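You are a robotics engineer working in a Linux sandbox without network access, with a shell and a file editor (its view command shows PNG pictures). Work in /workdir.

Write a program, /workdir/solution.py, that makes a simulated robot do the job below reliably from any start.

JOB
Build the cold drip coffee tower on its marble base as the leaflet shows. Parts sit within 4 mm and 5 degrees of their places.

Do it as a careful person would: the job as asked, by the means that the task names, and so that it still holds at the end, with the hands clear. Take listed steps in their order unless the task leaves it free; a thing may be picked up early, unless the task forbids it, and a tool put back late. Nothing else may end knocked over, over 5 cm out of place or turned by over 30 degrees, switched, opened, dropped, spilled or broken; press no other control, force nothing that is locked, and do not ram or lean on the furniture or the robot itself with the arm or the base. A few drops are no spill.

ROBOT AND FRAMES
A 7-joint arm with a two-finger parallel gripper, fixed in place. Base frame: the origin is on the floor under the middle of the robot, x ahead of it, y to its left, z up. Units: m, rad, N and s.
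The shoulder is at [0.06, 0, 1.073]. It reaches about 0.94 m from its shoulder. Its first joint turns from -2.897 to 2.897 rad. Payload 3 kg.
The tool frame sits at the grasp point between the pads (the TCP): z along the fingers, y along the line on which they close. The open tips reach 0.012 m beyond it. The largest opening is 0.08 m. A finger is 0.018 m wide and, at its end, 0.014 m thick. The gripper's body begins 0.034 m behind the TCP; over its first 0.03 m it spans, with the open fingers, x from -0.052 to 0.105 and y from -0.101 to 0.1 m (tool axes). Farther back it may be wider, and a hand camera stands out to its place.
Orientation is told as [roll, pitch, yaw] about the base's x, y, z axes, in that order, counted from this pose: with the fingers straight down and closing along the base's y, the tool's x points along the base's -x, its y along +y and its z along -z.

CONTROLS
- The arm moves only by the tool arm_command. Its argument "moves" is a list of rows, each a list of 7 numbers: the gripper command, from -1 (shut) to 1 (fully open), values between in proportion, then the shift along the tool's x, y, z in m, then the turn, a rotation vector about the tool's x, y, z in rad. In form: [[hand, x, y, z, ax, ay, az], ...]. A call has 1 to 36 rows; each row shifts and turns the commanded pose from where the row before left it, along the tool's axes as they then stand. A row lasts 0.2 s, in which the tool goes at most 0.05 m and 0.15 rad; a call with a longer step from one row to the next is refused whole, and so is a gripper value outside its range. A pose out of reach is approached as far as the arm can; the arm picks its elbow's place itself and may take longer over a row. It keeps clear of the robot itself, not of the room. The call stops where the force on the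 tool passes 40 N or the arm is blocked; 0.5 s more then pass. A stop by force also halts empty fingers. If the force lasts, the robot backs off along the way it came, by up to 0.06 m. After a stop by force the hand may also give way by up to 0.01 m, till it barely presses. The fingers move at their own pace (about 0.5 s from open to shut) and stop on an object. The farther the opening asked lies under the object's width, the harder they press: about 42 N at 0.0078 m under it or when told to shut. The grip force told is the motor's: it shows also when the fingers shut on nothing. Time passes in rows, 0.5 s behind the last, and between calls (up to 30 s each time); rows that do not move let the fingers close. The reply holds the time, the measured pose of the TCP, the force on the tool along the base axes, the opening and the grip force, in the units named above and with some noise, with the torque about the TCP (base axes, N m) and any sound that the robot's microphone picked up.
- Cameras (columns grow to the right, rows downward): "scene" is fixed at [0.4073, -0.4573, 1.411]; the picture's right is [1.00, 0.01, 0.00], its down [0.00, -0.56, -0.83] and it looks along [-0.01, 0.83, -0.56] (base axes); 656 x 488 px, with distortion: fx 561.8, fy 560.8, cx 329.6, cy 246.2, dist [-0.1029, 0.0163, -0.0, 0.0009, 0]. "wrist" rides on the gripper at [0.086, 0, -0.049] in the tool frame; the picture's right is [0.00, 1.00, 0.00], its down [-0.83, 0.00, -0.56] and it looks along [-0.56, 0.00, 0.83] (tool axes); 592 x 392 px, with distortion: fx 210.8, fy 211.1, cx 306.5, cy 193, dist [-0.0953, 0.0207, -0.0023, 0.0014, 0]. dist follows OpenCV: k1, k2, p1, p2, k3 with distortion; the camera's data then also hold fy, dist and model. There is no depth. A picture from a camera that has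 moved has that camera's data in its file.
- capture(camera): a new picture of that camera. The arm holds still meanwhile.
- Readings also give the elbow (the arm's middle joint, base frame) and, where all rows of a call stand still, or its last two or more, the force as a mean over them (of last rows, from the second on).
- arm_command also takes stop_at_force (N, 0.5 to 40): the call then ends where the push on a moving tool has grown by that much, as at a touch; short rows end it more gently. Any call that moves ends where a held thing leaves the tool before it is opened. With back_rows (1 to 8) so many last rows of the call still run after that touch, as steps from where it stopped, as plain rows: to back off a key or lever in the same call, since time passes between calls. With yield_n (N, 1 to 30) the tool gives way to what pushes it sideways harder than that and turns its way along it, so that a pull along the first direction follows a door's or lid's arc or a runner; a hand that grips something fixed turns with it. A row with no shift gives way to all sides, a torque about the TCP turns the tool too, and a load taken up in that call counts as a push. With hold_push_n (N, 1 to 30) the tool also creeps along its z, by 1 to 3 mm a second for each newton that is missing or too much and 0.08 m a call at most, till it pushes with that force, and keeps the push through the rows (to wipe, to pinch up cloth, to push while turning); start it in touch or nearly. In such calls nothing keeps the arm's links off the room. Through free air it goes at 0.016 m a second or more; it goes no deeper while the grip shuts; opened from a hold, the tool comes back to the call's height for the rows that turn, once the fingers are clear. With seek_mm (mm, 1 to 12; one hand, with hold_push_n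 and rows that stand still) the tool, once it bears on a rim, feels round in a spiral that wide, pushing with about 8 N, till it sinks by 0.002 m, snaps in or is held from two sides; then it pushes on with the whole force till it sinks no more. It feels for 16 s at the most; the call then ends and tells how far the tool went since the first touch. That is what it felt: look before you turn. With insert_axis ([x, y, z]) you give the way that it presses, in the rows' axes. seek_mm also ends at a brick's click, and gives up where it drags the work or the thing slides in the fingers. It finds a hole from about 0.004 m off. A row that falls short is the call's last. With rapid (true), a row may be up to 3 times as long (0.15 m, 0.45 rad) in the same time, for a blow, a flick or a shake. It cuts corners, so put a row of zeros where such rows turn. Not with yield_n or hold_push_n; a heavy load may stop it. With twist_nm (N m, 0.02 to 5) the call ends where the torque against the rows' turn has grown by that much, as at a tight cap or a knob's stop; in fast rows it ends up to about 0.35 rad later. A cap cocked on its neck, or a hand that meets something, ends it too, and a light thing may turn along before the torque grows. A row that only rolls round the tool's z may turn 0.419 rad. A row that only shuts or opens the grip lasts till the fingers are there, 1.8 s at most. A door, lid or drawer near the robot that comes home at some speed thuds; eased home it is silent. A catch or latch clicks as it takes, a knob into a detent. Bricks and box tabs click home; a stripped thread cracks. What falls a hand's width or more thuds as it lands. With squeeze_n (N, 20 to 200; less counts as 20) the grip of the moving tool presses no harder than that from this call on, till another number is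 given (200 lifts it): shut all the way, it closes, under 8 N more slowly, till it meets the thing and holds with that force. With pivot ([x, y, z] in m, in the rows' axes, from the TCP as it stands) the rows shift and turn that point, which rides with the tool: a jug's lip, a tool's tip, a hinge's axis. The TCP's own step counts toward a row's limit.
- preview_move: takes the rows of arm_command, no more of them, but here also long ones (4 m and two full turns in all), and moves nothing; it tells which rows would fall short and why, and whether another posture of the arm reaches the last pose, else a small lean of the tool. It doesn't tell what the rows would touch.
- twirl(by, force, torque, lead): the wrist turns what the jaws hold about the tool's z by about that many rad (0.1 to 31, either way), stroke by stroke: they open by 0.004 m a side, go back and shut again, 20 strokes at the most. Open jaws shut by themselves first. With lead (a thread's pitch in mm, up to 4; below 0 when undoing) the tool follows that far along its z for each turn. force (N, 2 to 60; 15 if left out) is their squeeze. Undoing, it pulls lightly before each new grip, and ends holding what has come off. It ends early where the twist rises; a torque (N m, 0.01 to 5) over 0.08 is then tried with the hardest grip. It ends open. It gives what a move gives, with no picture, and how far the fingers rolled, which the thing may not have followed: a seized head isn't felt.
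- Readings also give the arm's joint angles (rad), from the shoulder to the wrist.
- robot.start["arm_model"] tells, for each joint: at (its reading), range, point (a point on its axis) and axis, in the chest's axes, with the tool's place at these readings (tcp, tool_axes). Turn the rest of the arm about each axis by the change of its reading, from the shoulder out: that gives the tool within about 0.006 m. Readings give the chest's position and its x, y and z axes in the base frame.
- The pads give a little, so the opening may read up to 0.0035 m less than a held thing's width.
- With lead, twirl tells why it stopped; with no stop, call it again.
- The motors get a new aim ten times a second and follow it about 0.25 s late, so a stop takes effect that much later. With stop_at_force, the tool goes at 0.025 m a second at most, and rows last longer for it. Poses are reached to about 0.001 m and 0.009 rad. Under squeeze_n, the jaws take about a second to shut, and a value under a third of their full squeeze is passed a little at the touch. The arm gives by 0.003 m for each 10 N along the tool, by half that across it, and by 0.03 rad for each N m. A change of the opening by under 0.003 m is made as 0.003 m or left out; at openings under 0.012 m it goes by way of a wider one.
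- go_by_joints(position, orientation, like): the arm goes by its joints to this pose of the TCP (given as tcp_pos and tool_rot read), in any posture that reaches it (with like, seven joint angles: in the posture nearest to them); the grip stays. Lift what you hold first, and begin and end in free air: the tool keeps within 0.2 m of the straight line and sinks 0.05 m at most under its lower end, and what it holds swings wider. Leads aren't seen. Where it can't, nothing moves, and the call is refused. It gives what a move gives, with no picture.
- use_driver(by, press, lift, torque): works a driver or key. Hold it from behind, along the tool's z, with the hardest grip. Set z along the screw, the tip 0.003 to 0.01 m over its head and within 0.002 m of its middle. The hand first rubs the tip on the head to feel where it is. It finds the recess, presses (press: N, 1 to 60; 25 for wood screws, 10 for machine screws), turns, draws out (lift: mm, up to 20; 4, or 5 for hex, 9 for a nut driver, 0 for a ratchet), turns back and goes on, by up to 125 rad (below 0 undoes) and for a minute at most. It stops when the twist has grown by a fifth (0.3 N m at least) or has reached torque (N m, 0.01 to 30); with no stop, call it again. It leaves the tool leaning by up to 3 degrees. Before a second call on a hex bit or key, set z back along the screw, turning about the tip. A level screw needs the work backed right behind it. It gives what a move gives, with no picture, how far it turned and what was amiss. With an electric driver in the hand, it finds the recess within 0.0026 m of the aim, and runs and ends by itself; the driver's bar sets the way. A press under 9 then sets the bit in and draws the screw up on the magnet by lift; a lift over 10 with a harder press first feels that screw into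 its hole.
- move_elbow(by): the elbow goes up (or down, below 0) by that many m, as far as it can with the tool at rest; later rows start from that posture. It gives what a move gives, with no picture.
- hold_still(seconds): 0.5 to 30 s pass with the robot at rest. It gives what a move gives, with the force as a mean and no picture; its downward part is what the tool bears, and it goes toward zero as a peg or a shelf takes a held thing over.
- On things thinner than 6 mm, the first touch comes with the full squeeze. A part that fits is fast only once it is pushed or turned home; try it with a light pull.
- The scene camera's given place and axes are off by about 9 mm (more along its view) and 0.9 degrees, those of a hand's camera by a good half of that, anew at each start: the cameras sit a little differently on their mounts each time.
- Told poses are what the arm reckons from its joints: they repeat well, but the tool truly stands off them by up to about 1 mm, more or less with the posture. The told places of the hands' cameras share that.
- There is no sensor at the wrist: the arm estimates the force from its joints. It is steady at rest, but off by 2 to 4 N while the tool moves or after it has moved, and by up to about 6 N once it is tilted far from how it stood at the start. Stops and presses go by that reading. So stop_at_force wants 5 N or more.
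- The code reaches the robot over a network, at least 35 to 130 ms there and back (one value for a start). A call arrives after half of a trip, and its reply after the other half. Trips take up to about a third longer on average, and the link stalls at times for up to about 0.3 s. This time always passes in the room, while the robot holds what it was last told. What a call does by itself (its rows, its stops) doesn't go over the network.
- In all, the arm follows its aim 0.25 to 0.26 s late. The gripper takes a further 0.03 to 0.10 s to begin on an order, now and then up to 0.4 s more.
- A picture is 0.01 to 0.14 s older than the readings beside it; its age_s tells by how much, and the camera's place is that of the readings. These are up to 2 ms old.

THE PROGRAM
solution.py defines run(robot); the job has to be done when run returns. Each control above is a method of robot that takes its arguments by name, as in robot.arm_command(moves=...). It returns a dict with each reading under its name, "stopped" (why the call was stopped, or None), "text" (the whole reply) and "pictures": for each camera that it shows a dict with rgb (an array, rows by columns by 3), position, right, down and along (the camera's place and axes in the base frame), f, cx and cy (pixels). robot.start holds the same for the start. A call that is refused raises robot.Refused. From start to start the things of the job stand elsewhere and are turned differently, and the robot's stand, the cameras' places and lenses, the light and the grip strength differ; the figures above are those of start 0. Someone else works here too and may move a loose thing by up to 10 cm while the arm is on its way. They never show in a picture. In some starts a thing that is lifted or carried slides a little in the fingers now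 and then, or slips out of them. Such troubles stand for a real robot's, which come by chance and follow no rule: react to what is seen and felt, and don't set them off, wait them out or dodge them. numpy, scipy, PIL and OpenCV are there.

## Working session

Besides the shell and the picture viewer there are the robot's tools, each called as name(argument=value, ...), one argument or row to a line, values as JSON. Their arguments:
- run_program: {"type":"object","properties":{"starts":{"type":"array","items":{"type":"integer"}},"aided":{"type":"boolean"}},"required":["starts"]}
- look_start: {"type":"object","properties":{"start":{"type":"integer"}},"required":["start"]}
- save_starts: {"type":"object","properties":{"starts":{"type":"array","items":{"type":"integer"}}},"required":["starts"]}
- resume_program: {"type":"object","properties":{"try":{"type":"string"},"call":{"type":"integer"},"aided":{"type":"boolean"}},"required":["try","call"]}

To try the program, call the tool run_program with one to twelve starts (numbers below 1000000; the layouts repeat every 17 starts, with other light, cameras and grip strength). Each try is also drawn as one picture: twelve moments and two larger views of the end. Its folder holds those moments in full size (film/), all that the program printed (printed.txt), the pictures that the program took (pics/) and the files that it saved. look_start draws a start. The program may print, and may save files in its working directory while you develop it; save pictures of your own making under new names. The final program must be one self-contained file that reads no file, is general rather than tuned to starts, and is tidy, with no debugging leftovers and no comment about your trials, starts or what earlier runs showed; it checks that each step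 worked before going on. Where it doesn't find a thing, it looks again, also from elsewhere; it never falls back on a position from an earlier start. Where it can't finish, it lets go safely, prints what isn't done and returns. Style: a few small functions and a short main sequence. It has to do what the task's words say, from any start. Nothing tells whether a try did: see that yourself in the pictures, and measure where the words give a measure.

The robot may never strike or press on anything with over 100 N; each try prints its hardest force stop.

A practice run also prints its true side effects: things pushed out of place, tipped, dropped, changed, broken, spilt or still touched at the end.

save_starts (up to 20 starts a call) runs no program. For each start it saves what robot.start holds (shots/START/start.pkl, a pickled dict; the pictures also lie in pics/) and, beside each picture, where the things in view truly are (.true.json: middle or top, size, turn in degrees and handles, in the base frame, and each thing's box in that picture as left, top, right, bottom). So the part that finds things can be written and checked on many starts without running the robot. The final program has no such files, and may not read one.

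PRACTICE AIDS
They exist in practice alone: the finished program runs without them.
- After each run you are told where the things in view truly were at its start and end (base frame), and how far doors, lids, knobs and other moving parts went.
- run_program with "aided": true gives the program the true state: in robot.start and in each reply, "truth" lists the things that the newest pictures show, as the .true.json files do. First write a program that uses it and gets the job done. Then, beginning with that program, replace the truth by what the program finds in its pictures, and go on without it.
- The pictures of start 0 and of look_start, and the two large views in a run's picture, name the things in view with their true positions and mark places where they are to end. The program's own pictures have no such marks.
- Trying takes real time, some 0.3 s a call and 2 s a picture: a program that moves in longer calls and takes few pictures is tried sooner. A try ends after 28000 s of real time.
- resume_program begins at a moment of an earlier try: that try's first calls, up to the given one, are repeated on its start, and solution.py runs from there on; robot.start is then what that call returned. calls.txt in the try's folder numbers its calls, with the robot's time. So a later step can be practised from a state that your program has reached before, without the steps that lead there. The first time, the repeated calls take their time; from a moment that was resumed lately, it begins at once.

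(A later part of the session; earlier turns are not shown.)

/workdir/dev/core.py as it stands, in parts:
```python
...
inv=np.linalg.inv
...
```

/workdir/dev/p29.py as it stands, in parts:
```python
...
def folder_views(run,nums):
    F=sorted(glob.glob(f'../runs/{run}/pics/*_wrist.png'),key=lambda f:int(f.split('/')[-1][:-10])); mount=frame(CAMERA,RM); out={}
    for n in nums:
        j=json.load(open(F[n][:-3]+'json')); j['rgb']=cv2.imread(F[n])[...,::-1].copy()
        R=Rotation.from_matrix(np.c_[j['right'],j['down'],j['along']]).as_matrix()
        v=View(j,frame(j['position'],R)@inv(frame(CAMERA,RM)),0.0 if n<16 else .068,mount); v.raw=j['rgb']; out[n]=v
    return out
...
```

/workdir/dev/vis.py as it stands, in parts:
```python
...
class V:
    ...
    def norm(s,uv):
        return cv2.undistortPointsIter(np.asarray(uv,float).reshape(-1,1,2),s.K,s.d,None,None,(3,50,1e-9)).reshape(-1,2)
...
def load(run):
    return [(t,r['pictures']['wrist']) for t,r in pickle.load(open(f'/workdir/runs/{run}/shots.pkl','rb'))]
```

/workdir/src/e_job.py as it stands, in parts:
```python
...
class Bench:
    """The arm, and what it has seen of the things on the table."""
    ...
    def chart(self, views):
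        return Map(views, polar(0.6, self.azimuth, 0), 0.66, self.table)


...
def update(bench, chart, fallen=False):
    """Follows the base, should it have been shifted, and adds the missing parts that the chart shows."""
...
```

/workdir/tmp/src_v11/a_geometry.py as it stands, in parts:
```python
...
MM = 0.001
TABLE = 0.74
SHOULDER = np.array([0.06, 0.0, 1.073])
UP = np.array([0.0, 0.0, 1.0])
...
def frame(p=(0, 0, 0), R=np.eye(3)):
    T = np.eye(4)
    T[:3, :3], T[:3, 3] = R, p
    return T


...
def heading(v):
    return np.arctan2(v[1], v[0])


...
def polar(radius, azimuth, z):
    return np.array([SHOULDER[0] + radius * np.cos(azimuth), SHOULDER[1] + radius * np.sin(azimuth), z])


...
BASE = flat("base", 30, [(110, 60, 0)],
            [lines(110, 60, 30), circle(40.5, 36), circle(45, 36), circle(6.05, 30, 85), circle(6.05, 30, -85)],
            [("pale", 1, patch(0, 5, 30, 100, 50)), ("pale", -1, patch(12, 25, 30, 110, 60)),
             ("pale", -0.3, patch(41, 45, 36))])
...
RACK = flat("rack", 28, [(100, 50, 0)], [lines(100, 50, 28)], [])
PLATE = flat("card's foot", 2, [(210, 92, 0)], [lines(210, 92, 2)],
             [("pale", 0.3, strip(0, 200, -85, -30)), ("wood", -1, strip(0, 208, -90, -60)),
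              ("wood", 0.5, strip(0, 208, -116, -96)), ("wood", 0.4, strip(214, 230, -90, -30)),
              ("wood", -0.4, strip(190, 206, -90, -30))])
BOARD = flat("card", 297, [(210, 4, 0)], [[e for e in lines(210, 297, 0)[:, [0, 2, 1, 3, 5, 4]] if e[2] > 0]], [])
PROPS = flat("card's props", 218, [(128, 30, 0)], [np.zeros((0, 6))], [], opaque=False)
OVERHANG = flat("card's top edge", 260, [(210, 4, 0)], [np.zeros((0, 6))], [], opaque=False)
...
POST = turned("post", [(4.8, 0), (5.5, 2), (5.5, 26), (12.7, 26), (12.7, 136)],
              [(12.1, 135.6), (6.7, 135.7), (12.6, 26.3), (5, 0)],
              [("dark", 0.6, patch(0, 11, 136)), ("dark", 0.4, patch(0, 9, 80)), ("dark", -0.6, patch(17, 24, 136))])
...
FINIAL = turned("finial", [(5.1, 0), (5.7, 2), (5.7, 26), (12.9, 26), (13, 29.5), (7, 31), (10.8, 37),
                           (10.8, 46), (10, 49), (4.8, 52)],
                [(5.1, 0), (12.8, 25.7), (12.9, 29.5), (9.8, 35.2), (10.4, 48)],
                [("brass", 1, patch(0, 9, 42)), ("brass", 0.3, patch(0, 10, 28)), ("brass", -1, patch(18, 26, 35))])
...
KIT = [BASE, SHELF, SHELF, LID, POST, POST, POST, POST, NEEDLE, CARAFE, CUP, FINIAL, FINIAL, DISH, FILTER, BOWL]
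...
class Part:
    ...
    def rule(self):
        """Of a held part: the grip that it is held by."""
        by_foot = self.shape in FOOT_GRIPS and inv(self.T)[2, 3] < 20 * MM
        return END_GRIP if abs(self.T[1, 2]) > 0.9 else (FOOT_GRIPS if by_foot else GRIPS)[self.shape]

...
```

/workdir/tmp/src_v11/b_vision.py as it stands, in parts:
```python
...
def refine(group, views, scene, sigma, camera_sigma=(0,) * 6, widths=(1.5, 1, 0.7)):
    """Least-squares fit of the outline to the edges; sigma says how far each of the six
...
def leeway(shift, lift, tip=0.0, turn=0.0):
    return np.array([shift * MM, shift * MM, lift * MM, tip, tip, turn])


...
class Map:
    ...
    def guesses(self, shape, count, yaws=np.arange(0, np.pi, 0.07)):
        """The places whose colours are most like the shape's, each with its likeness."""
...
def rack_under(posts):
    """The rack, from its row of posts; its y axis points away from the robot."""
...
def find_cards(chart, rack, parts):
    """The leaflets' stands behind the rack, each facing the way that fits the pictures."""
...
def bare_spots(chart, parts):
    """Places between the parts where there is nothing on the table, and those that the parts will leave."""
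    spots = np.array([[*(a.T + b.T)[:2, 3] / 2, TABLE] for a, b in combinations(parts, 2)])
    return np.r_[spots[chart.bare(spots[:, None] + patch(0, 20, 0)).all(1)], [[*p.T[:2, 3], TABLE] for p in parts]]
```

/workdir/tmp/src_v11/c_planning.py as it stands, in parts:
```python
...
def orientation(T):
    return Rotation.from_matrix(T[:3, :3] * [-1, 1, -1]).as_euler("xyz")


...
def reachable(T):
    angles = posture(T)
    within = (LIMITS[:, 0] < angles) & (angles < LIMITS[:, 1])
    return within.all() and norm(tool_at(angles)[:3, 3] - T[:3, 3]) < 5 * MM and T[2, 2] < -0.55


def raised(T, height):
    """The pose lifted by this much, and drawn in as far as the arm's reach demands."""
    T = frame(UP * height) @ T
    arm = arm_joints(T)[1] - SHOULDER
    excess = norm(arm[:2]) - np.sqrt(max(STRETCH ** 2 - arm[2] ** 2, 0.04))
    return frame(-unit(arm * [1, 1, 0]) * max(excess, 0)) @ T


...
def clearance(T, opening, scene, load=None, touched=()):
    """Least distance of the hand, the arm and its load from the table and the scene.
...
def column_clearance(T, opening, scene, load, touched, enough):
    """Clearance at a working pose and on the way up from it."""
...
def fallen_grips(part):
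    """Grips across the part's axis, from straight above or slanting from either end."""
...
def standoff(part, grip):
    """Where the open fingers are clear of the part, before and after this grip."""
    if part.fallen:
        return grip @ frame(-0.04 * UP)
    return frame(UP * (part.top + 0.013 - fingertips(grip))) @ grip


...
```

```bash
cd /workdir/dev; cat p23.py p24.py p25.py; timeout 100 python3 p23.py 056_start277 0 90
```

```text
# p23.py run : pictures with tool position and calls since the last
import sys,json,glob,numpy as np
run=sys.argv[1]; a,b=int(sys.argv[2]),int(sys.argv[3])
F=sorted(glob.glob(f'../runs/{run}/pics/*_wrist.json'),key=lambda f:int(f.split('/')[-1][:-11]))[1:]
C=[l.split() for l in open(f'../runs/{run}/calls.txt')]; caps=[c for c in C if c[-1]=='capture']; last=0; out=[]
for i,(f,c) in enumerate(zip(F,caps)):
    j=json.load(open(f)); d=np.array(j['down']); l=np.array(j['along']); x=-.827*d-.5622*l; z=-.5622*d+.827*l; p=np.array(j['position'])-.086*x+.049*z
    if a<=int(c[0])<=b: out.append('#%d c%s(+%d) %.3f %.3f %.3f'%(i+1,c[0],int(c[0])-last,*p))
    last=int(c[0])
print(' | '.join(out))
# p24.py run x,y,z half n1 n2 ... : crops of numbered wrist pictures round a place
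exec(open('p7.py').read().split('ims=[]')[0])
r=sys.argv[1]; P=[*map(float,sys.argv[2].split(','))]; half=int(sys.argv[3]); L=pics(r)
def crop2(f,P,half,tag):
    j=json.load(open(f.replace('.png','.json'))); im=cv2.imread(f)
    R=np.array([j['right'],j['down'],j['along']]); q=R@(np.array(P)-j['position']); x,y=q[:2]/q[2]; r=x*x+y*y; s=1+r*(j['dist'][0]+r*j['dist'][1])
    u,v=int(j['f']*x*s+j['cx']),int(j['fy']*y*s+j['cy']); x0,y0=np.clip([u-half,v-half],0,[592-2*half,392-2*half])
    c=cv2.resize(im[y0:y0+2*half,x0:x0+2*half],(400,400),interpolation=cv2.INTER_CUBIC); cv2.putText(c,tag,(4,16),0,.55,(255,0,255),2); return c
ims=[crop2(L[int(n)],P,half,'#'+n) for n in sys.argv[4:]]
while len(ims)%3: ims.append(ims[0]*0)
cv2.imwrite('../tmp/p1.png',np.vstack([np.hstack(ims[i:i+3]) for i in range(0,len(ims),3)]))
import pickle,sys,numpy as np
np.set_printoptions(precision=4,suppress=True,linewidth=200)
C=pickle.load(open(f'../runs/{sys.argv[1]}/calls.pkl','rb'))
for i in range(int(sys.argv[2]),int(sys.argv[3])+1):
    n,k,r=C[i]
    if 'tcp_pos' in r: print(i,n[:8],len(k.get('moves',[])),np.round(k['moves'][0],4) if 'moves' in k else '',r['tcp_pos'],r['tool_rot'],r['gripper_width'],r['contact_force'],(r.get('stopped') or '')[:40],r.get('heard') or '')
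    else: print(i,n,[(t['name'].split()[-1],t['centre'],t['tilt']) for t in r.get('truth',[]) if t['name'].split()[-1] in('cup','disc','dish') or t['centre'][2]>.88])
#1 c4(+4) 0.297 0.429 1.058 | #2 c8(+4) 0.474 0.263 1.058 | #3 c12(+4) 0.549 0.032 1.058 | #4 c16(+4) 0.505 -0.206 1.058 | #5 c20(+4) 0.672 -0.247 1.058 | #6 c24(+4) 0.719 -0.022 1.058 | #7 c28(+4) 0.687 0.206 1.058 | #8 c32(+4) 0.579 0.408 1.058 | #9 c36(+4) 0.407 0.561 1.058 | #10 c40(+4) 0.603 0.159 0.998 | #11 c45(+5) 0.603 0.159 0.918 | #12 c50(+5) 0.641 0.171 0.928 | #13 c54(+4) 0.603 0.160 0.918 | #14 c59(+5) 0.603 0.159 0.918 | #15 c64(+5) 0.555 0.145 0.928 | #16 c69(+5) 0.779 0.195 0.884 | #17 c71(+2) 0.778 0.196 0.823 | #18 c89(+18) 0.778 0.196 0.998
```

```bash
cd /workdir/dev; timeout 100 python3 p23.py 056_start277 60 420; sed -n 70,92p ../runs/056_start277/calls.txt; cat ../runs/056_start277/printed.txt | head -20
```

```text
#15 c64(+5) 0.555 0.145 0.928 | #16 c69(+5) 0.779 0.195 0.884 | #17 c71(+2) 0.778 0.196 0.823 | #18 c89(+18) 0.778 0.196 0.998 | #19 c93(+4) 0.777 0.196 1.018 | #20 c97(+4) 0.777 0.196 0.978 | #21 c101(+4) 0.777 0.197 0.979 | #22 c106(+5) 0.587 0.344 0.913 | #23 c108(+2) 0.587 0.344 0.851 | #24 c122(+14) 0.607 0.167 0.896 | #25 c124(+2) 0.608 0.168 0.860 | #26 c140(+16) 0.608 0.167 0.895 | #27 c145(+5) 0.707 -0.155 0.972 | #28 c147(+2) 0.707 -0.155 0.909 | #29 c163(+16) 0.611 0.252 0.939 | #30 c165(+2) 0.611 0.252 0.903 | #31 c188(+23) 0.611 0.252 0.927 | #32 c192(+4) 0.707 -0.005 0.971 | #33 c194(+2) 0.707 -0.005 0.909 | #34 c211(+17) 0.603 0.081 0.938 | #35 c213(+2) 0.603 0.082 0.902 | #36 c237(+24) 0.602 0.081 0.925 | #37 c241(+4) 0.416 -0.069 0.844 | #38 c243(+2) 0.416 -0.069 0.783 | #39 c258(+15) 0.579 0.145 0.938 | #40 c260(+2) 0.579 0.145 0.902 | #41 c269(+9) 0.579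 0.145 0.936 | #42 c273(+4) 0.451 0.386 0.904 | #43 c275(+2) 0.451 0.387 0.842 | #44 c290(+15) 0.607 0.168 0.996 | #45 c292(+2) 0.607 0.167 0.961 | #46 c316(+24) 0.606 0.167 0.973 | #47 c320(+4) 0.466 0.178 0.888 | #48 c322(+2) 0.466 0.178 0.826 | #49 c333(+11) 0.607 0.166 1.034 | #50 c335(+2) 0.607 0.167 0.997 | #51 c364(+29) 0.606 0.167 0.982 | #52 c368(+4) 0.472 0.264 0.850 | #53 c370(+2) 0.472 0.264 0.787 | #54 c374(+4) 0.471 0.264 0.958 | #55 c378(+4) 0.472 0.264 0.958 | #56 c382(+4) 0.471 0.264 0.958 | #57 c386(+4) 0.472 0.264 0.958 | #58 c391(+5) 0.442 0.332 0.849 | #59 c393(+2) 0.442 0.332 0.787 | #60 c404(+11) 0.607 0.167 0.992 | #61 c406(+2) 0.607 0.167 0.957 | #62 c418(+12) 0.607 0.166 0.984
70 121.9 s arm_command
71 122.0 s capture
72 123.0 s arm_command
73 124.0 s arm_command
74 124.9 s arm_command
75 125.9 s arm_command
76 126.9 s arm_command
77 127.6 s arm_command
78 128.4 s arm_command
79 129.2 s arm_command
80 130.0 s arm_command
81 130.8 s arm_command
82 131.5 s arm_command
83 132.9 s arm_command
84 134.9 s arm_command
85 136.4 s arm_command
86 138.0 s arm_command
87 139.8 s go_by_joints
88 141.0 s arm_command
89 141.0 s capture
90 142.4 s arm_command
91 144.6 s go_by_joints
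92 145.8 s arm_command
Not done, because no finial was found within reach: finial, bowl, needle, lid
```

```bash
cd /workdir/dev; timeout 100 python3 p24.py 056_start277 0.795,0.195,0.755 70 16 17 18 19 20 21
```

```text
(no output)
```

View /workdir/tmp/p1.png

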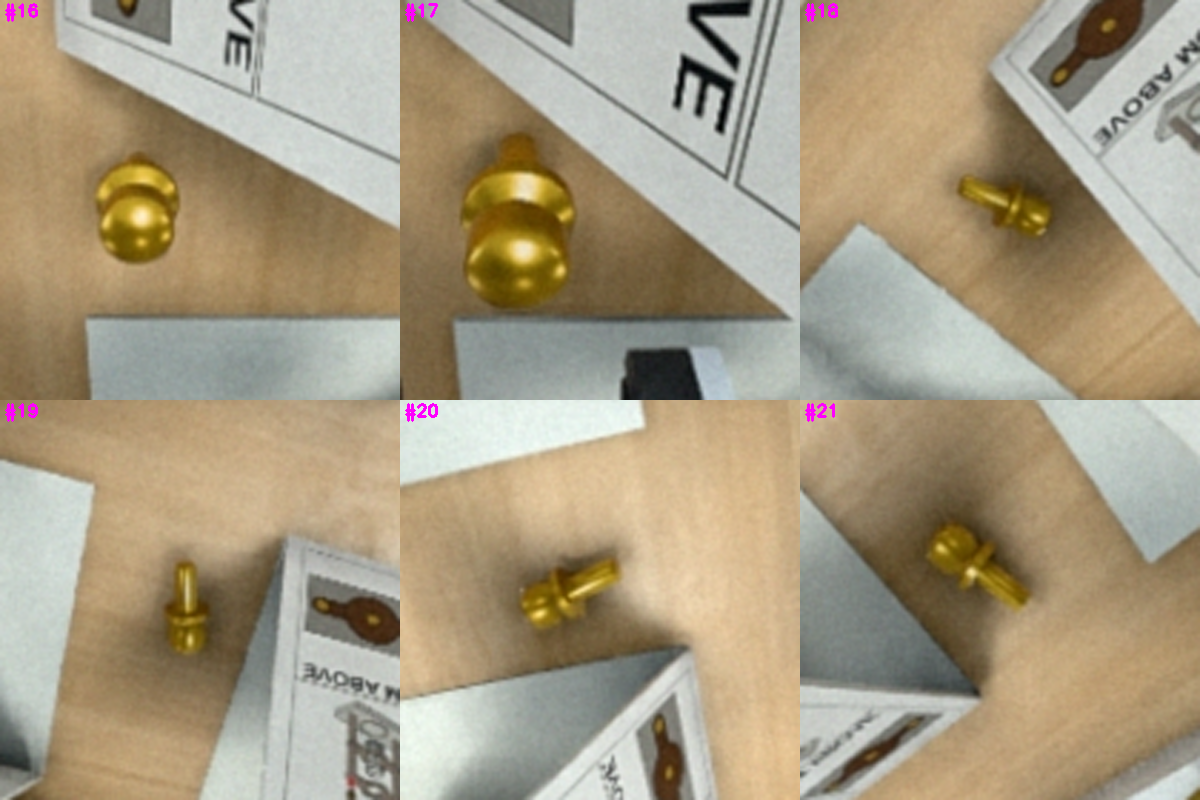

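```bash
cd /workdir/dev; cat p29.py; echo ------; cat off.py; echo -----; ls; ls ../runs/056_start277 | head; sed -n 1,60p ../src/b_vision.py
```

```text
from p28 import *
def folder_views(run,nums):
    F=sorted(glob.glob(f'../runs/{run}/pics/*_wrist.png'),key=lambda f:int(f.split('/')[-1][:-10])); mount=frame(CAMERA,RM); out={}
    for n in nums:
        j=json.load(open(F[n][:-3]+'json')); j['rgb']=cv2.imread(F[n])[...,::-1].copy()
        R=Rotation.from_matrix(np.c_[j['right'],j['down'],j['along']]).as_matrix()
        v=View(j,frame(j['position'],R)@inv(frame(CAMERA,RM)),0.0 if n<16 else .068,mount); v.raw=j['rgb']; out[n]=v
    return out
if __name__=='__main__':
    V=folder_views('051_start238',[*range(1,16),54]); base=Part(BASE,upright([.429,.436,.74],np.radians(84)))
    print(refine([base],[V[i] for i in range(1,16)],[],leeway(10,5,0,.1),[.005]*3+[.012]*3,(8,8,5,3,2,1,.7,.7)),base.T[:3,3])
    parts=[base,Part(SHELF,upright([.429,.437,.88],np.radians(83))),Part(CUP,upright([.430,.436,.858])),Part(DISH,upright([.430,.436,.9235]))]
    print(test(V[54],7,parts,''))
------
import sys,pickle,glob,time,json
sys.path.insert(0,'/workdir/dev')
import numpy as np
from dbg import D
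np.set_printoptions(precision=4,suppress=True,linewidth=200)
import os
for f in sorted(glob.glob(os.environ.get('SRC','/workdir/src')+'/[a-z]_*.py')): exec(compile(open(f).read(),f,'exec'))
from data import survey_run,truth
from core import sheet
CAMERA=np.array([.086,0,-.049])
NAMES={'base':BASE,'post':POST,'shelf':SHELF,'finial':FINIAL,'carafe':CARAFE,'cup':CUP,'disc':FILTER,'dish':DISH,'bowl':BOWL,'needle':NEEDLE,'lid':LID,'block':RACK}
RM=Rotation.from_matrix(np.array([[0,1,0],[-.827,0,-.5622],[-.5622,0,.827]]).T).as_matrix()
def mkviews(shots,opening=None):
    mount=frame(CAMERA,RM); out=[]
    for t,r in shots:
        p=r['pictures']['wrist']; R=Rotation.from_matrix(np.c_[p['right'],p['down'],p['along']]).as_matrix()
        tool=frame(np.array(p['position'])+[0,0,.0017],R)@inv(frame(CAMERA,RM))
        w=r['state']['gripper_width'] if 'state' in r else (opening or 0.08)
        v=View(p,tool,w,mount); v.raw=p['rgb']; v.tag=t; out.append(v)
    return out
def tparts(things): return [Part(NAMES[t['name'].split()[-1]],upright([*t['centre'][:2],t['foot_top_z'][0]],np.radians(t['yaw']))) for t in things if t['name'].split()[-1] in NAMES]
def true_parts(i): return tparts([t for L in truth(i%17).values() for t in L])
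def overlay(part,view,scene=(),k=4,pad=15,gamma=1):
    T=part.pose(view.tool); E=part.shape.outline(into(T,view.camera[:3,3])); P=out_of(T,E[:,:3]); uv=view.project(P)
    ok=view.shows(uv)&~hidden(P,view,{part,*scene}); h,w=view.raw.shape[:2]
    lo=np.clip(uv.min(0)-pad,0,[w-20,h-20]).astype(int); hi=np.maximum((uv.max(0)+pad).astype(int),lo+20)
    im=cv2.resize(np.ascontiguousarray(view.raw[lo[1]:hi[1],lo[0]:hi[0],::-1]),None,fx=k,fy=k,interpolation=cv2.INTER_CUBIC)
    im=(255*(im/255.)**gamma).astype(np.uint8)
    for p in ((uv-lo+.5)*k-.5)[ok]: cv2.circle(im,(int(p[0]*16),int(p[1]*16)),16,(255,0,255),-1,cv2.LINE_AA,4)
    return im
def load_run(name,nmax=999):
    import os
    d=glob.glob(f'/workdir/runs/{name}')+glob.glob(f'/workdir/runs/{name}_*'); d=d[0]; C=pickle.load(open(d+'/calls.pkl','rb'))
    class R: start=C[0][2]
    job=Bench(R); arm=job.arm; job.dir=d
    def views(n=999):
        V={}
        for i,(nm,k,r) in enumerate(C[1:],1):
            if nm=='capture' and 'wrist' in r['pictures']:
                if len(V)>=n: break
                v=View(r['pictures']['wrist'],arm.pose,arm.opening,arm.mount); v.raw=r['pictures']['wrist']['rgb']; v.truth=r.get('truth',[]); v.i=i; V[i]=v
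            elif 'tcp_pos' in r: arm.read(r)
        return V
    if os.path.exists(d+'/mount.npy'): arm.mount[:]=np.load(d+'/mount.npy')
    else:
        L=list(views(15).values()); base=job.chart(L[:9]).guesses(BASE,1)[0][1]
        refine([base],L[:15],[],leeway(10,5,0,.1),[.005]*3+[.012]*3,(8,8,5,3,2,1,.7,.7)); np.save(d+'/mount.npy',arm.mount)
    return job,views(nmax),C
def near(view,shape,p=None):
    P=[q for q in tparts(view.truth) if q.shape is shape]
    return min(P,key=lambda q:norm(q.T[:3,3]+UP*shape.height/2-(view.tool[:3,3] if p is None else p)))
def episodes(name):
    """(shape, pick views, grip tool pose, held views, placed view) from the log"""
    job,V,C=load_run(name); d=job.dir; out=[]; byname={s.name:s for s in KIT}
    for l in open(d+'/log.txt'):
        w=l.split()
        if len(w)<2 or not w[0].isdigit(): continue
        i=int(w[0])
        if w[1]=='STEP': out.append(dict(shape=byname[w[3]],seen=[],held=[],placed=[],grip=None,n=int(w[2])))
        elif w[1] in('seen','held','placed') and out and i in V and V[i] not in out[-1][w[1]]: out[-1][w[1]].append(V[i])
        elif w[1]=='width' and out: job.arm.read(C[i][2]); out[-1]['grip']=job.arm.pose; out[-1]['width']=job.arm.opening
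    return job,out
def standing(e,z_fixed=True):
    p=near(e['seen'][-1],e['shape']); sc=[q for q in tparts(e['seen'][-1].truth) if apart(q.T,p.T)>.001 and q.shape in KIT]
    refine([p],e['seen'],sc,leeway(1,0 if z_fixed else 1,0,.01)); return p
-----
__pycache__
b1.py
b2.py
b3.py
ba.py
brief.sh
build.py
c1.py
c2.py
c3.py
c4.py
c5.py
c6.py
cal2.npy
collect.py
collect2.py
core.py
data.py
dbg.py
dropall.txt
drops.json
e1.py
edit.py
f0.py
f1.py
f10.py
f2.py
f3.py
f4.py
f5.py
f6.py
f7.py
f8.py
f9.py
g1.py
g2.py
g3.py
g4.py
g5.py
g6.py
g7.py
h1.py
h2.py
h3.py
h4.py
h5.py
h6.py
h7.py
h8.py
hand1.py
k1.py
lib.py
lint.py
m1.pkl
m1.py
m2.py
mer.py
mounts.pkl
n0.py
n1.py
n2.py
n3.py
n4.py
o1.py
o2.py
o3.py
off.py
p1.py
p10.py
p11.py
p12.py
p13.py
p14.py
p15.py
p16.py
p17.py
p18.py
p19.py
p2.py
p20.py
p21.py
p22.py
p23.py
p24.py
p25.py
p26.py
p27.py
p28.py
p29.py
p3.py
p30.py
p31.py
p32.py
p4.py
p5.py
p6.py
p7.py
p8.py
p9.py
q1.py
q2.py
r1.py
r2.py
r3.py
r4.py
r5.py
s1.py
s2.py
s3.py
s4.py
show.sh
t1.py
t2.py
t3.py
v1.py
verdict.py
vis.py
walls.pkl
x1.py
x2.py
calls.txt
film
film.png
pics
printed.txt
solution.py


# ---------------------------------------------------------------- seeing

FULL = 248                          # a colour channel above this is washed out
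WOOD = np.array([1.5, 1.3, 1.0])    # the proportions of red, green and blue in light wood


def sample(image, uv):
    return cv2.remap(image, uv.astype(np.float32), None, cv2.INTER_LINEAR)


class View:
    """A wrist picture and the tool's pose and opening when it was taken."""

    def __init__(self, picture, tool, opening, mount):
        self.lens, self.tool = {k: picture[k] for k in ("f", "fy", "cx", "cy", "dist")}, tool
        self.mount = mount      # shared by all views, so that calibrating it corrects them all
        smooth = cv2.GaussianBlur(picture["rgb"].astype(np.float32), (0, 0), 0.5)
        self.rgb = np.rint(smooth).astype(np.uint8)
        self.channels = (cv2.erode(smooth, np.ones((3, 3))) < FULL).sum(-1, np.uint8)
        gain = 3 / np.maximum(self.channels, 1)[..., None]      # edges show only in channels that are not washed out
        self.gx, self.gy = (np.rint(gain * cv2.Scharr(smooth, -1, *d)).astype(np.int16) for d in ((1, 0), (0, 1)))
        self.open = np.zeros_like(self.channels)
        self.open[3:int(picture["cy"] + 0.78 * picture["fy"]), 3:-3] = 255
        for low, high in hand_boxes(opening)[:6]:
            corners = self.project(out_of(tool, np.array(list(product(*zip(low - MM, high + MM))))))
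            cv2.fillConvexPoly(self.open, cv2.convexHull(np.rint(corners).astype(np.int32)), 0)

    @property
    def camera(self):
        return self.tool @ self.mount

    def project(self, P):
        Q = into(self.camera, P)
        x, y = (np.clip(Q[..., i] / np.maximum(Q[..., 2], 1e-4), -2.5, 2.5) for i in (0, 1))
        k1, k2, p1, p2, k3 = self.lens["dist"]
        r = x * x + y * y
        scale = 1 + r * (k1 + r * (k2 + r * k3))
        u = x * scale + 2 * p1 * x * y + p2 * (r + 2 * x * x)
        v = y * scale + 2 * p2 * x * y + p1 * (r + 2 * y * y)
        return np.stack([self.lens["f"] * u + self.lens["cx"], self.lens["fy"] * v + self.lens["cy"]], -1)

    def shows(self, uv):
        return sample(self.open, uv.reshape(len(uv), -1, 2)).reshape(uv.shape[:-1]) > 252

    def pixels(self, P):
        uv = self.project(P)
        return sample(self.rgb, uv)[self.shows(uv)]

    def colours(self, wood):
        """How far (0 to 255) each pixel has each of the kit's colours, judged against the table's."""
        red, light, blue = np.moveaxis(np.log((self.rgb + 10.0) / (wood + 10)), -1, 0)
        full_red, full_green, white = np.moveaxis(self.rgb > FULL, -1, 0)       # truly brighter than they read
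        light = np.where(full_green & ~white & (blue < 0.2), np.maximum(light, blue), light)
        red, blue = red - light, blue - light
        red = np.where(full_red, np.maximum(red, -np.maximum(blue, 0)), red)

        def ramp(value, none, full):
            return np.clip((value - none) / (full - none), 0, 1)
```

```bash
cd /workdir/dev; sed -n 60,340p ../src/b_vision.py
```

```text
            return np.clip((value - none) / (full - none), 0, 1)
        brass = ramp(blue, -0.12, -0.45) * ramp(red, 0.22, 0.14) * ramp(light, -0.9, -0.6)
        maps = {"pale": ramp(red, -0.05, -0.12) * ramp(blue, 0.04, 0.13) * ramp(light, -1.3, -0.9),
                "dark": ramp(light, -0.15, -0.4) * ramp(red, -0.08, -0.02) * ramp(red, 0.6, 0.4) * (1 - brass),
                "walnut": ramp(light, -0.25, -0.45) * ramp(light, -1.7, -1.4) * ramp(red, 0.07, 0.16) * (1 - brass),
                "black": ramp(light, -0.4, -1.0) * ramp(red, 0.12, 0.04),
                "wood": ramp(abs(red), 0.1, 0.06) * ramp(abs(blue), 0.16, 0.1) * ramp(light, -0.5, -0.3),
                "red": ramp(red, 0.4, 0.7), "brass": brass}
        return {colour: np.rint(255 * share).astype(np.uint8) for colour, share in maps.items()}


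def hidden(P, view, scene):
    """Which points lie behind an opaque part, as the camera sees them."""
    ray = view.camera[:3, 3] - P
    along = np.minimum(np.geomspace(1.5 * MM, 0.3, 36) / norm(ray, axis=1, keepdims=True), 1)
    Q = P[:, None] + ray[:, None] * along[..., None]
    low, high = Q.min((0, 1)), Q.max((0, 1))
    behind = np.zeros(len(P), bool)
    for part in scene:
        T = part.pose(view.tool)
        size = part.shape.blocks.sum(1).max() + part.shape.height * np.sin(tilt(T))
        if part.shape.opaque and norm((T[:3, 3] - np.clip(T[:3, 3], low, high))[:2]) < size:
            behind |= part.shape.contains(into(T, Q)).any(1)
    return behind


def scan(part, pivot, view, scene, offsets):
    """Edge strength across the part's visible outline, and the outline's shift (px) per
    unit of twist of the part about the pivot and of the camera."""
    T, camera = part.pose(view.tool), view.camera
    outline = part.shape.outline(into(T, camera[:3, 3]))
    P, tangent = out_of(T, outline[:, :3]), outline[:, 3:] @ T[:3, :3].T
    uv = view.project(P)
    seen = view.shows(uv) & (sample(view.channels, uv[None])[0] > 0)
    if seen.any():
        seen[seen] = ~hidden(P[seen], view, {part, *scene})
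    if not seen.any():
        return np.zeros((0, len(offsets))), np.zeros((0, 12))
    P, tangent, uv = P[seen], tangent[seen], uv[seen]
    slope = np.stack([view.project(P + d) - uv for d in np.eye(3) * 1e-5], -1) / 1e-5
    along = unit(np.einsum("nij,nj->ni", slope, tangent))
    across = along[:, ::-1] * [1, -1]
    at = uv[:, None] + offsets[:, None] * across[:, None]
    gx, gy = (cv2.remap(g, at.astype(np.float32), None, cv2.INTER_CUBIC) / 32 for g in (view.gx, view.gy))
    edge, skew = (norm(gx * d[:, :1, None] + gy * d[:, 1:, None], axis=2) for d in (across, along))
    pull = np.einsum("ni,nij->nj", across, slope)
    by_part, by_camera = (np.c_[pull @ F[:3, :3], np.cross(P - F[:3, 3], pull) @ F[:3, :3]] for F in (pivot, camera))
    return np.sqrt(np.maximum(edge ** 2 - 2 * skew ** 2, 0)) * view.shows(at), np.c_[by_part, -by_camera]


def scan_all(group, views, scene, span):
    """A group of parts moves as one: about the TCP if it is held, else about its first part's middle."""
    offsets = np.arange(-2 * span, 2 * span + 1) / 2
    scans = [scan(part, view.tool if part.held else frame(group[0].middle), view, scene, offsets)
             for part in group for view in views]
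    return offsets, *map(np.vstack, zip(*scans))


def nudge(group, d):
    pivot = np.eye(4) if group[0].held else frame(group[0].middle)
    for part in group:
        part.T = pivot @ twist(d) @ inv(pivot) @ part.T


def saturate(edge):
    return edge ** 2 / (edge ** 2 + 36)


def nearest_edges(offsets, edge, width):
    """For each outline point the offset and strength of the best edge within about width."""
    left, mid, right = edge[:, :-2], edge[:, 1:-1], edge[:, 2:]
    peak = (mid > left) & (mid >= right)
    place = offsets[1:-1] + peak * 0.25 * (right - left) / np.maximum(2 * mid - left - right, 1e-6)
    strength = peak * saturate(mid) * np.sqrt(mid / (mid.max(1, keepdims=True) + 1e-6))
    best = np.arange(len(edge)), (strength * np.exp(-0.5 * (place / width) ** 2)).argmax(1)
    return place[best], strength[best]


def snap(group, views, scene, sigma):
    """Moves the group, by a few sigma at most, to where its outline meets the most edges."""
    J = scan_all(group, views, scene, 1)[2][:, :6]
    if len(J) < 12:
        return
    span = int(np.clip(3 * norm(J * sigma, axis=1).max(), 4, 45))
    _, edge, J = scan_all(group, views, scene, span)
    noise = np.r_[np.zeros((1, 6)), np.random.default_rng(0).uniform(-2.5, 2.5, (900, 6))] * sigma
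    best = np.zeros(6)
    for scale in (1, 0.3, 0.1):
        blurred = gaussian_filter1d(saturate(edge), 1 + scale * span / 8, axis=1)
        trial = best + scale * noise
        column = np.clip(np.rint(2 * (trial @ J[:, :6].T + span)).astype(int), 0, 4 * span)
        merit = blurred[np.arange(len(J)), column].mean(1) - 0.003 * norm(trial / (sigma + 1e-9), axis=1) ** 2
        best = trial[merit.argmax()]
    nudge(group, best)


def refine(group, views, scene, sigma, camera_sigma=(0,) * 6, widths=(1.5, 1, 0.7)):
    """Least-squares fit of the outline to the edges; sigma says how far each of the six
    freedoms may stray. Returns the share of the outline that then lies on edges."""
    sigma, total = np.r_[sigma, camera_sigma], np.zeros(12)
    for width in widths:
        offsets, edge, J = scan_all(group, views, scene, int(2 * width + 1.7))
        if len(J) < 12:
            return np.nan
        miss, strength = nearest_edges(offsets, edge, width)
        J, step = J * sigma, np.zeros(12)
        for _ in range(5):
            near = 1 / (1 + ((miss - J @ step) / (0.6 * width)) ** 2)
            weighted = J.T * strength * near * min(1, 60 * len(views) / len(J))
            step = np.linalg.solve(weighted @ J + np.eye(12), weighted @ miss - total)
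        total += step
        nudge(group, (step * sigma)[:6])
        views[0].mount[:] = views[0].mount @ twist((step * sigma)[6:])
    return np.mean(strength * near)


def leeway(shift, lift, tip=0.0, turn=0.0):
    return np.array([shift * MM, shift * MM, lift * MM, tip, tip, turn])


def measure(group, views, scene, sigma):
    snap(group, views, scene, sigma)
    return refine(group, views, scene, sigma)


def refit(part, poses, views, scene, sigma):
    """Fits the part from each of these poses, and keeps the first fit unless another is clearly better."""
    trials = [replace(part, T=T) for T in poses]
    supports = np.nan_to_num([refine([trial], views, scene, sigma, widths=(2.5, 1.5, 1, 0.7)) for trial in trials])
    best = np.argmax(supports - 0.04 * (np.arange(len(trials)) > 0))
    part.T = trials[best].T
    return supports[best]


def swivels(part):
    """The part's pose and, unless it is round, some that are turned about its axis."""
    angles = sorted(np.arange(-10, 11) * 0.02, key=abs) if part.shape.profile is None else [0]
    return [part.T @ upright((0, 0, 0), angle) for angle in angles]


def support_in(view, group, scene):
    """The share of the group's outline that lies on edges in one view; nan if it is out of sight."""
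    return refine(group, [view], scene, np.zeros(6), widths=[0.7])


def evidence(group, views, scene):
    """Measures the group in the nearest views. Returns its support, which two of them must share."""
    views = sorted(views, key=lambda view: apart(view.camera, group[0].T))[:5]
    overall = measure(group, views, scene, leeway(4, 1, 0, 0.1 if group[0].fallen else 0.04))
    singles = np.nan_to_num([support_in(view, group, scene) for view in views])
    return min(np.nan_to_num(overall), np.sort(singles)[-2])


class Map:
    """The views' colours, projected onto level planes over the table."""
    STEP = 3 * MM

    def __init__(self, views, centre, size, table):
        self.views, self.layers = views, {}
        reach = self.STEP * np.arange(-int(size / self.STEP), int(size / self.STEP) + 1)
        self.cells = np.stack(np.meshgrid(centre[0] + reach, centre[1] + reach, 0, indexing="ij"), -1)[:, :, 0]
        wood = np.median(np.vstack([view.pixels(table) for view in views]), 0)
        wood = np.where(wood > FULL, np.maximum(wood, wood[2] * WOOD), wood)
        self.colours = [view.colours(wood) for view in views]

    def layer(self, colour, z):
        if z not in self.layers:
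            P = self.cells + UP * (TABLE + z)
            sums, count = dict.fromkeys(self.colours[0], 0), 0.2
            for view, colours in zip(self.views, self.colours):
                uv, ray = view.project(P), view.camera[:3, 3] - P
                weight = view.shows(uv) * (ray[..., 2] / norm(ray, axis=-1)) ** 3
                sums, count = {c: sums[c] + weight * sample(colours[c], uv) for c in sums}, count + weight
            self.layers[z] = {c: np.rint(sums[c] / count).astype(np.uint8) for c in sums}
        return self.layers[z][colour] / np.float32(255)

    def likeness(self, shape, yaw):
        total = 0
        for colour, weight, points in shape.paint:
            cell = np.rint(out_of(upright((0, 0, 0), yaw), points)[:, :2] / self.STEP).astype(int)
            half = abs(cell).max()
            kernel = np.zeros((2 * half + 1, 2 * half + 1), np.float32)
            np.add.at(kernel, tuple((cell + half).T), weight / len(cell))
            total = total + cv2.filter2D(self.layer(colour, round(points[:, 2].mean() / 0.006) * 0.006), -1, kernel)
        return total / sum(max(weight, 0) for _, weight, _ in shape.paint)

    def guesses(self, shape, count, yaws=np.arange(0, np.pi, 0.07)):
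        """The places whose colours are most like the shape's, each with its likeness."""
        best = turn = 0
        for yaw in yaws if shape.profile is None else [0.0]:
            likeness = self.likeness(shape, yaw)
            best, turn = np.maximum(likeness, best), np.where(likeness > best, yaw, turn)
        if shape in KIT:        # it has to be on the table
            best *= np.clip(cv2.blur(self.layer("wood", 0), (61, 61)) / 0.25, 0, 1)
        peak = (best == maximum_filter(best, int(shape.blocks[0, 1:].sum() / self.STEP) + 5)) & (best > 0.12)
        cells = sorted(zip(*np.nonzero(peak)), key=lambda cell: -best[cell])[:count]
        return [(best[c], Part(shape, upright(self.cells[c] + UP * TABLE, turn[c]))) for c in cells]

    def fallen_guesses(self, shape, tip):
        """Likewise for the shape lying at this tilt: its colour must fill its lengthwise section and end there."""
        T, paint = frame(-UP * TABLE) @ resting(shape, (0, 0), 0, tip), []
        colours = {POST: ["brass"] + ["walnut"] * 4, FINIAL: ["brass"] * 4, NEEDLE: ["red"] * 4}.get(shape, ["pale"] * 4)
        for colour, z in zip(colours, np.array_split(np.arange(MM, shape.height, 2 * MM)[:, None], len(colours))):
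            inside, beside = shape.radius(z) * np.linspace(-0.8, 0.8, 9), shape.radius(z) + [5 * MM, 9 * MM]
            plain = shape is NEEDLE and z.mean() < GRIPS[NEEDLE].tips * MM      # only its knob is red
            paint += [(colour, weight, out_of(T, np.dstack([0 * y, y, z + 0 * y]).reshape(-1, 3)))
                      for weight, y in ((-0.5 if plain else 1, inside), (-1, np.c_[beside, -beside]))]
        section, yaws = replace(shape, profile=None, paint=paint), np.radians(range(0, 360, 6 if shape is POST else 15))
        return [(likeness, Part(shape, resting(shape, spot.T[:3, 3], yaw, tip)))
                for yaw in yaws for likeness, spot in self.guesses(section, 20, [yaw])]

    def bare(self, P):
        """Whether the table top was seen at these places."""
        return sample(self.layer("wood", 0), (P - self.cells[0, 0])[..., 1::-1] / self.STEP) > 0.2


def find(chart, wanted, known, fallen):
    """Looks for the wanted shapes on the chart, apart from the known parts; if asked, also for fallen ones."""
    def vacant(part, others):
        return all(other.gap(part.middle) > part.shape.blocks[0, 2] / 2 for other in others)

    found = []
    for shape in dict.fromkeys(wanted):
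        lying = [guess for tip in TILTS.get(shape, []) * fallen for guess in chart.fallen_guesses(shape, tip)]
        lying = sorted((guess for guess in lying if vacant(guess[1], known)), key=lambda guess: -guess[0])
        standing = chart.guesses(shape, 3 * KIT.count(shape) + 3)
        if fallen and shape is FINIAL:      # it can also come to stand on its head
            standing += [(likeness, Part(shape, resting(shape, part.middle, 0, np.pi))) for likeness, part in standing]
        for likeness, part in standing + lying[:60]:
            least = max(0.2, 0.11 / likeness) if part.fallen else 0.25
            if vacant(part, known) and (support := evidence([part], chart.views, known)) > least:
                found.append((support * likeness, part))
    parts, wanted = [], list(wanted)
    for _, part in sorted(found, key=lambda item: -item[0]):
        if part.shape in wanted and vacant(part, parts):
            wanted.remove(part.shape)
            parts.append(part)
    return parts


def rack_under(posts):
    """The rack, from its row of posts; its y axis points away from the robot."""
    feet = np.array([post.T[:3, 3] for post in posts])
    middle = feet.mean(0)
    back = np.cross(UP, np.linalg.svd((feet - middle) * [1, 1, 0])[2][0])
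    back *= np.sign(back @ (middle - SHOULDER))
    return Part(RACK, upright([*(middle - 27 * MM * back)[:2], TABLE], heading(back) - np.pi / 2))


def card(T):
    """A leaflet's stand: a board that leans back over its foot plate, on two props."""
    return [Part(PLATE, T), Part(BOARD, T @ twist([0, -0.092, 0.002, -0.52, 0, 0])),
            Part(PROPS, T @ twist([0, 0.054, -0.008, 0.28, 0, 0])), Part(OVERHANG, T @ frame([0, 0.051, 0]))]


def find_cards(chart, rack, parts):
    """The leaflets' stands behind the rack, each facing the way that fits the pictures."""
    found = []
    for _, plate in chart.guesses(PLATE, 8, heading(rack.T[:, 0]) + np.arange(-0.2, 0.2, 0.015)):
        measure([plate], chart.views, parts, leeway(8, 1, turn=0.02))
        for way in (card(plate.T), card(plate.T @ upright((0, 0, 0), np.pi))):
            support = refine(way[1:2], chart.views, parts, leeway(2, 2), widths=(4, 3, 2, 1, 0.7))
            if support > 0.3:
                found.append((support, way))
    cards = []
    for support, way in sorted(found, key=lambda item: -item[0]):
        if all(apart(way[0].T, other.T) > 0.3 for other in cards):
            cards += way
            D.log("card", support, np.r_[way[0].T[:2, 3] * 1000, np.degrees(heading(way[0].T[:, 0]))])  #D
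    return cards


def bare_spots(chart, parts):
    """Places between the parts where there is nothing on the table, and those that the parts will leave."""
    spots = np.array([[*(a.T + b.T)[:2, 3] / 2, TABLE] for a, b in combinations(parts, 2)])
    return np.r_[spots[chart.bare(spots[:, None] + patch(0, 20, 0)).all(1)], [[*p.T[:2, 3], TABLE] for p in parts]]
```

```bash
cd /workdir/dev; cat > p33.py <<'EOF'
from p29 import *
run='056_start277'
V=folder_views(run,[*range(1,22)])
for n in range(18,22): V[n]=folder_views(run,[n])[n]; V[n].mount=V[1].mount
C=json.load(open(f'../runs/{run}/pics/000_scene.json')) if os.path.exists(f'../runs/{run}/pics/000_scene.json') else None
class B: pass
b=Bench.__new__(Bench); b.tower,b.loose,b.fixed,b.unsure,b.spots,b.tried=[],[],[],[],[],[]; b.origins=defaultdict(list)
w=np.array(C['position'])+np.array(C['along'])*(TABLE+.02-C['position'][2])/C['along'][2]; b.azimuth=heading(w-SHOULDER)
b.table=np.array([[polar(r,b.azimuth+a,TABLE) for a in np.arange(-.6,.6,.02)] for r in np.arange(.42,.7,.01)])
class A: load=None
b.arm=A
views=[V[i] for i in range(1,10)]
base=b.chart(views).guesses(BASE,1)[0][1]
print(refine([base],[V[i] for i in range(1,16)],[],leeway(10,5,0,.1),[.005]*3+[.012]*3,(8,8,5,3,2,1,.7,.7)),base.T[:3,3])
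b.tower=[base]; chart=b.chart(views); update(b,chart)
posts=[p for p in b.loose if p.shape is POST]; rack=rack_under(posts); b.fixed=[rack]+find_cards(chart,rack,b.parts); b.spots=bare_spots(chart,b.loose)
for p in b.scene: print(p.shape.name,p.T[:3,3],np.degrees(heading(p.T[:,0])))
f=min([p for p in b.loose if p.shape is FINIAL],key=lambda p:norm(p.T[:2,3]-[.779,.195])); b.loose.remove(f)
update(b,b.chart([V[i] for i in range(18,22)]),True)
print([(p.shape.name,p.middle,p.fallen,p.T[:3,2]) for p in b.loose if p.shape is FINIAL])
pickle.dump(([(p.shape.name,p.T) for p in b.tower],[(p.shape.name,p.T) for p in b.loose],[(p.shape.name,p.T) for p in b.fixed],b.spots),open('../tmp/s277.pkl','wb'))
EOF
OMP_NUM_THREADS=1 timeout 500 python3 p33.py
```

```text
0.6689739642624698 [0.6066 0.1668 0.7375]
base [0.6066 0.1668 0.7375] 87.293186484654
dish [0.4712 0.2637 0.7384] 0.3848886294943697
needle [ 0.6521 -0.1301  0.7384] -0.874191199265644
post [ 0.706  -0.1551  0.7401] -0.3190045970864511
shelf [ 0.4421 -0.0463  0.7379] 90.22141689533753
lid [0.4486 0.5398 0.7386] 0.27126768612083474
post [ 0.7059 -0.0051  0.74  ] 0.03451501483268024
finial [0.4512 0.1105 0.7398] -0.4194638401227732
filter [0.4654 0.178  0.7387] -0.6607377880281045
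finial [0.7774 0.1949 0.7389] 0.05881245507259592
shelf [ 0.5593 -0.1204  0.7378] 93.02503458338361
post [ 0.7057 -0.1052  0.74  ] -0.8852300889910464
post [ 0.7056 -0.0553  0.7401] -2.0154299374745235
bowl [0.5969 0.5373 0.7394] -0.9947896747878034
cup [0.4504 0.386  0.7388] -0.005661215074379967
carafe [0.5862 0.3434 0.7383] -0.1286854333261509
rack [ 0.6788 -0.0802  0.74  ] -89.95807769910324
card's foot [0.845  0.4451 0.7415] -90.14026030909213
card [0.7529 0.4459 0.7435] -90.14026030909213
card's props [0.899  0.445  0.7335] -90.14026030909213
card's top edge [0.896  0.445  0.7415] -90.14026030909213
card's foot [ 0.8487 -0.0803  0.7392] 90.05957934205719
card [ 0.9444 -0.0784  0.7436] 90.05957934205719
card's props [ 0.7947 -0.0803  0.7312] 90.05957934205719
card's top edge [ 0.7977 -0.0803  0.7392] 90.05957934205719
[('finial', array([0.4512, 0.1105, 0.7658]), np.False_, array([0., 0., 1.])), ('finial', array([0.8061, 0.1934, 0.7516]), np.True_, array([ 0.9526,  0.2756, -0.1288]))]
```

```bash
cd /workdir/dev; cat > p34.py <<'EOF'
from off import *
S={s.name:s for s in KIT+[RACK,PLATE,BOARD,PROPS,OVERHANG]}
t,l,fx,spots=pickle.load(open('../tmp/s277.pkl','rb'))
tower,loose,fixed=([Part(S[n],T) for n,T in L] for L in (t,l,fx))
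part=[p for p in loose if p.fallen][0]; scene=tower+loose+fixed; others=[p for p in scene if p is not part]
res=[]
def why(T,op):
    return min([(round(clearance(T,op,[p],None,[part])*1000,1),p.shape.name) for p in others+[part]])
for T in fallen_grips(part):
    load=Part(part.shape,inv(T)@part.T,held=True); op=load.rule.opening*MM
    r=[reachable(x) for x in (T,frame(UP*.04)@T,raised(T,max(1.1-T[2,3],.04)),standoff(part,T),frame(UP*.04)@standoff(part,T))]
    room=min(column_clearance(pose,op,others+[part],load,[part],-1) for pose in [T,standoff(part,T)])
    res.append((round(room*1000,1),why(T,op),why(standoff(part,T),op),''.join('ny'[int(x)] for x in r),load.rule.opening,np.round(np.degrees(orientation(T)),0)))
for r in sorted(res,key=lambda r:-r[1][0])[:40]: print(r)
print(len(res))
EOF
OMP_NUM_THREADS=1 timeout 500 python3 p34.py
```

```text
(np.float64(-3.7), (np.float64(-3.4), 'card'), (np.float64(-3.3), 'card'), 'yyyyy', 66, array([  0.,   0., 106.]))
(-1000.0, (np.float64(-3.6), "card's top edge"), (np.float64(14.2), "card's top edge"), 'nnnnn', 30, array([   0.,   46., -164.]))
(-1000.0, (np.float64(-3.6), "card's top edge"), (np.float64(14.6), 'base'), 'nnnnn', 30, array([   0.,   52., -164.]))
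(np.float64(-3.8), (np.float64(-3.7), "card's top edge"), (np.float64(-3.8), "card's top edge"), 'yyyyy', 30, array([  0., -23.,  16.]))
(np.float64(-3.8), (np.float64(-3.7), "card's top edge"), (np.float64(-3.8), "card's top edge"), 'yyyyy', 30, array([   0.,   23., -164.]))
(-1000.0, (np.float64(-3.7), "card's top edge"), (np.float64(10.3), 'base'), 'nnnnn', 30, array([  22.,   49., -145.]))
(-1000.0, (np.float64(-3.7), "card's top edge"), (np.float64(7.3), "card's top edge"), 'ynnyy', 30, array([-22.,  49., 177.]))
(np.float64(-4.0), (np.float64(-3.8), 'card'), (np.float64(-4.0), "card's top edge"), 'yyyyy', 38, array([  0., -23.,  16.]))
(np.float64(-4.0), (np.float64(-3.8), 'card'), (np.float64(-4.0), "card's top edge"), 'yyyyy', 38, array([   0.,   23., -164.]))
(np.float64(-3.8), (np.float64(-3.8), 'card'), (np.float64(-3.6), "card's top edge"), 'yyyyy', 30, array([ 0.,  0., 16.]))
(np.float64(-3.8), (np.float64(-3.8), 'card'), (np.float64(-3.6), "card's top edge"), 'yyyyy', 30, array([   0.,    0., -164.]))
(np.float64(-3.8), (np.float64(-3.8), 'card'), (np.float64(-3.8), "card's top edge"), 'yyyyy', 30, array([-14.,  -5.,  19.]))
(np.float64(-3.8), (np.float64(-3.8), 'card'), (np.float64(-3.8), "card's top edge"), 'yyyyy', 30, array([  14.,    5., -161.]))
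(-1000.0, (np.float64(-3.8), "card's top edge"), (np.float64(0.2), "card's top edge"), 'nnynn', 30, array([   0.,   34., -164.]))
(np.float64(-4.0), (np.float64(-3.9), "card's top edge"), (np.float64(-4.0), 'card'), 'yyyyy', 38, array([-0., -6., 16.]))
(np.float64(-4.0), (np.float64(-3.9), "card's top edge"), (np.float64(-4.0), 'card'), 'yyyyy', 38, array([   0.,    6., -164.]))
(np.float64(-3.9), (np.float64(-3.9), "card's top edge"), (np.float64(-3.9), 'card'), 'yyyyy', 38, array([  0., -17.,  16.]))
(np.float64(-3.9), (np.float64(-3.9), "card's top edge"), (np.float64(-3.9), 'card'), 'yyyyy', 38, array([   0.,   17., -164.]))
(np.float64(-3.9), (np.float64(-3.9), 'card'), (np.float64(-3.9), 'card'), 'yyyyy', 30, array([-14.,   0.,  18.]))
(np.float64(-4.0), (np.float64(-3.9), 'card'), (np.float64(-3.7), 'card'), 'yyyyy', 30, array([  14.,   -0., -162.]))
(np.float64(-3.9), (np.float64(-3.9), 'card'), (np.float64(-3.8), "card's top edge"), 'yyyyy', 30, array([-0., -6., 16.]))
(np.float64(-3.9), (np.float64(-3.9), 'card'), (np.float64(-3.8), "card's top edge"), 'yyyyy', 30, array([   0.,    6., -164.]))
(np.float64(-3.9), (np.float64(-3.9), "card's top edge"), (np.float64(-3.8), "card's top edge"), 'yyyyy', 30, array([  0., -11.,  16.]))
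(np.float64(-3.9), (np.float64(-3.9), "card's top edge"), (np.float64(-3.8), "card's top edge"), 'yyyyy', 30, array([   0.,   11., -164.]))
(np.float64(-4.0), (np.float64(-4.0), 'card'), (np.float64(-4.0), 'card'), 'yyyyy', 38, array([  0., -11.,  16.]))
(np.float64(-4.0), (np.float64(-4.0), 'card'), (np.float64(-4.0), 'card'), 'yyyyy', 38, array([   0.,   11., -164.]))
(-1000.0, (np.float64(-4.0), 'card'), (np.float64(-3.4), "card's top edge"), 'nnynn', 38, array([ -0., -29.,  16.]))
(-1000.0, (np.float64(-4.0), 'card'), (np.float64(-3.4), "card's top edge"), 'nnynn', 38, array([   0.,   29., -164.]))
(-1000.0, (np.float64(-4.0), 'card'), (np.float64(-4.0), "card's top edge"), 'nnynn', 38, array([   0.,   34., -164.]))
(np.float64(-4.0), (np.float64(-4.0), "card's top edge"), (np.float64(-3.6), "card's top edge"), 'yyyyy', 30, array([-14., -11.,  21.]))
(np.float64(-4.0), (np.float64(-4.0), "card's top edge"), (np.float64(-3.6), "card's top edge"), 'yyyyy', 30, array([  14.,   11., -159.]))
(np.float64(-4.0), (np.float64(-4.0), "card's top edge"), (np.float64(-3.7), "card's top edge"), 'yyyyy', 30, array([  0., -17.,  16.]))
(np.float64(-4.0), (np.float64(-4.0), "card's top edge"), (np.float64(-3.7), "card's top edge"), 'yyyyy', 30, array([   0.,   17., -164.]))
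(-1000.0, (np.float64(-4.0), "card's top edge"), (np.float64(-3.3), "card's top edge"), 'nnynn', 30, array([ -0., -29.,  16.]))
(-1000.0, (np.float64(-4.0), "card's top edge"), (np.float64(-3.3), "card's top edge"), 'nnynn', 30, array([   0.,   29., -164.]))
(np.float64(-4.0), (np.float64(-4.0), 'card'), (np.float64(-3.3), 'card'), 'yyyyy', 66, array([  0.,   0., -74.]))
(-1000.0, (np.float64(-5.4), 'base'), (np.float64(-4.0), "card's top edge"), 'nnynn', 38, array([  0., -34.,  16.]))
(-1000.0, (np.float64(-7.3), 'base'), (np.float64(0.2), "card's top edge"), 'nnynn', 30, array([  0., -34.,  16.]))
(np.float64(-10.8), (np.float64(-10.8), 'card'), (np.float64(-3.8), 'card'), 'yyyyy', 38, array([ 0.,  0., 16.]))
(np.float64(-10.8), (np.float64(-10.8), 'card'), (np.float64(-3.8), 'card'), 'yyyyy', 38, array([   0.,    0., -164.]))
90
```

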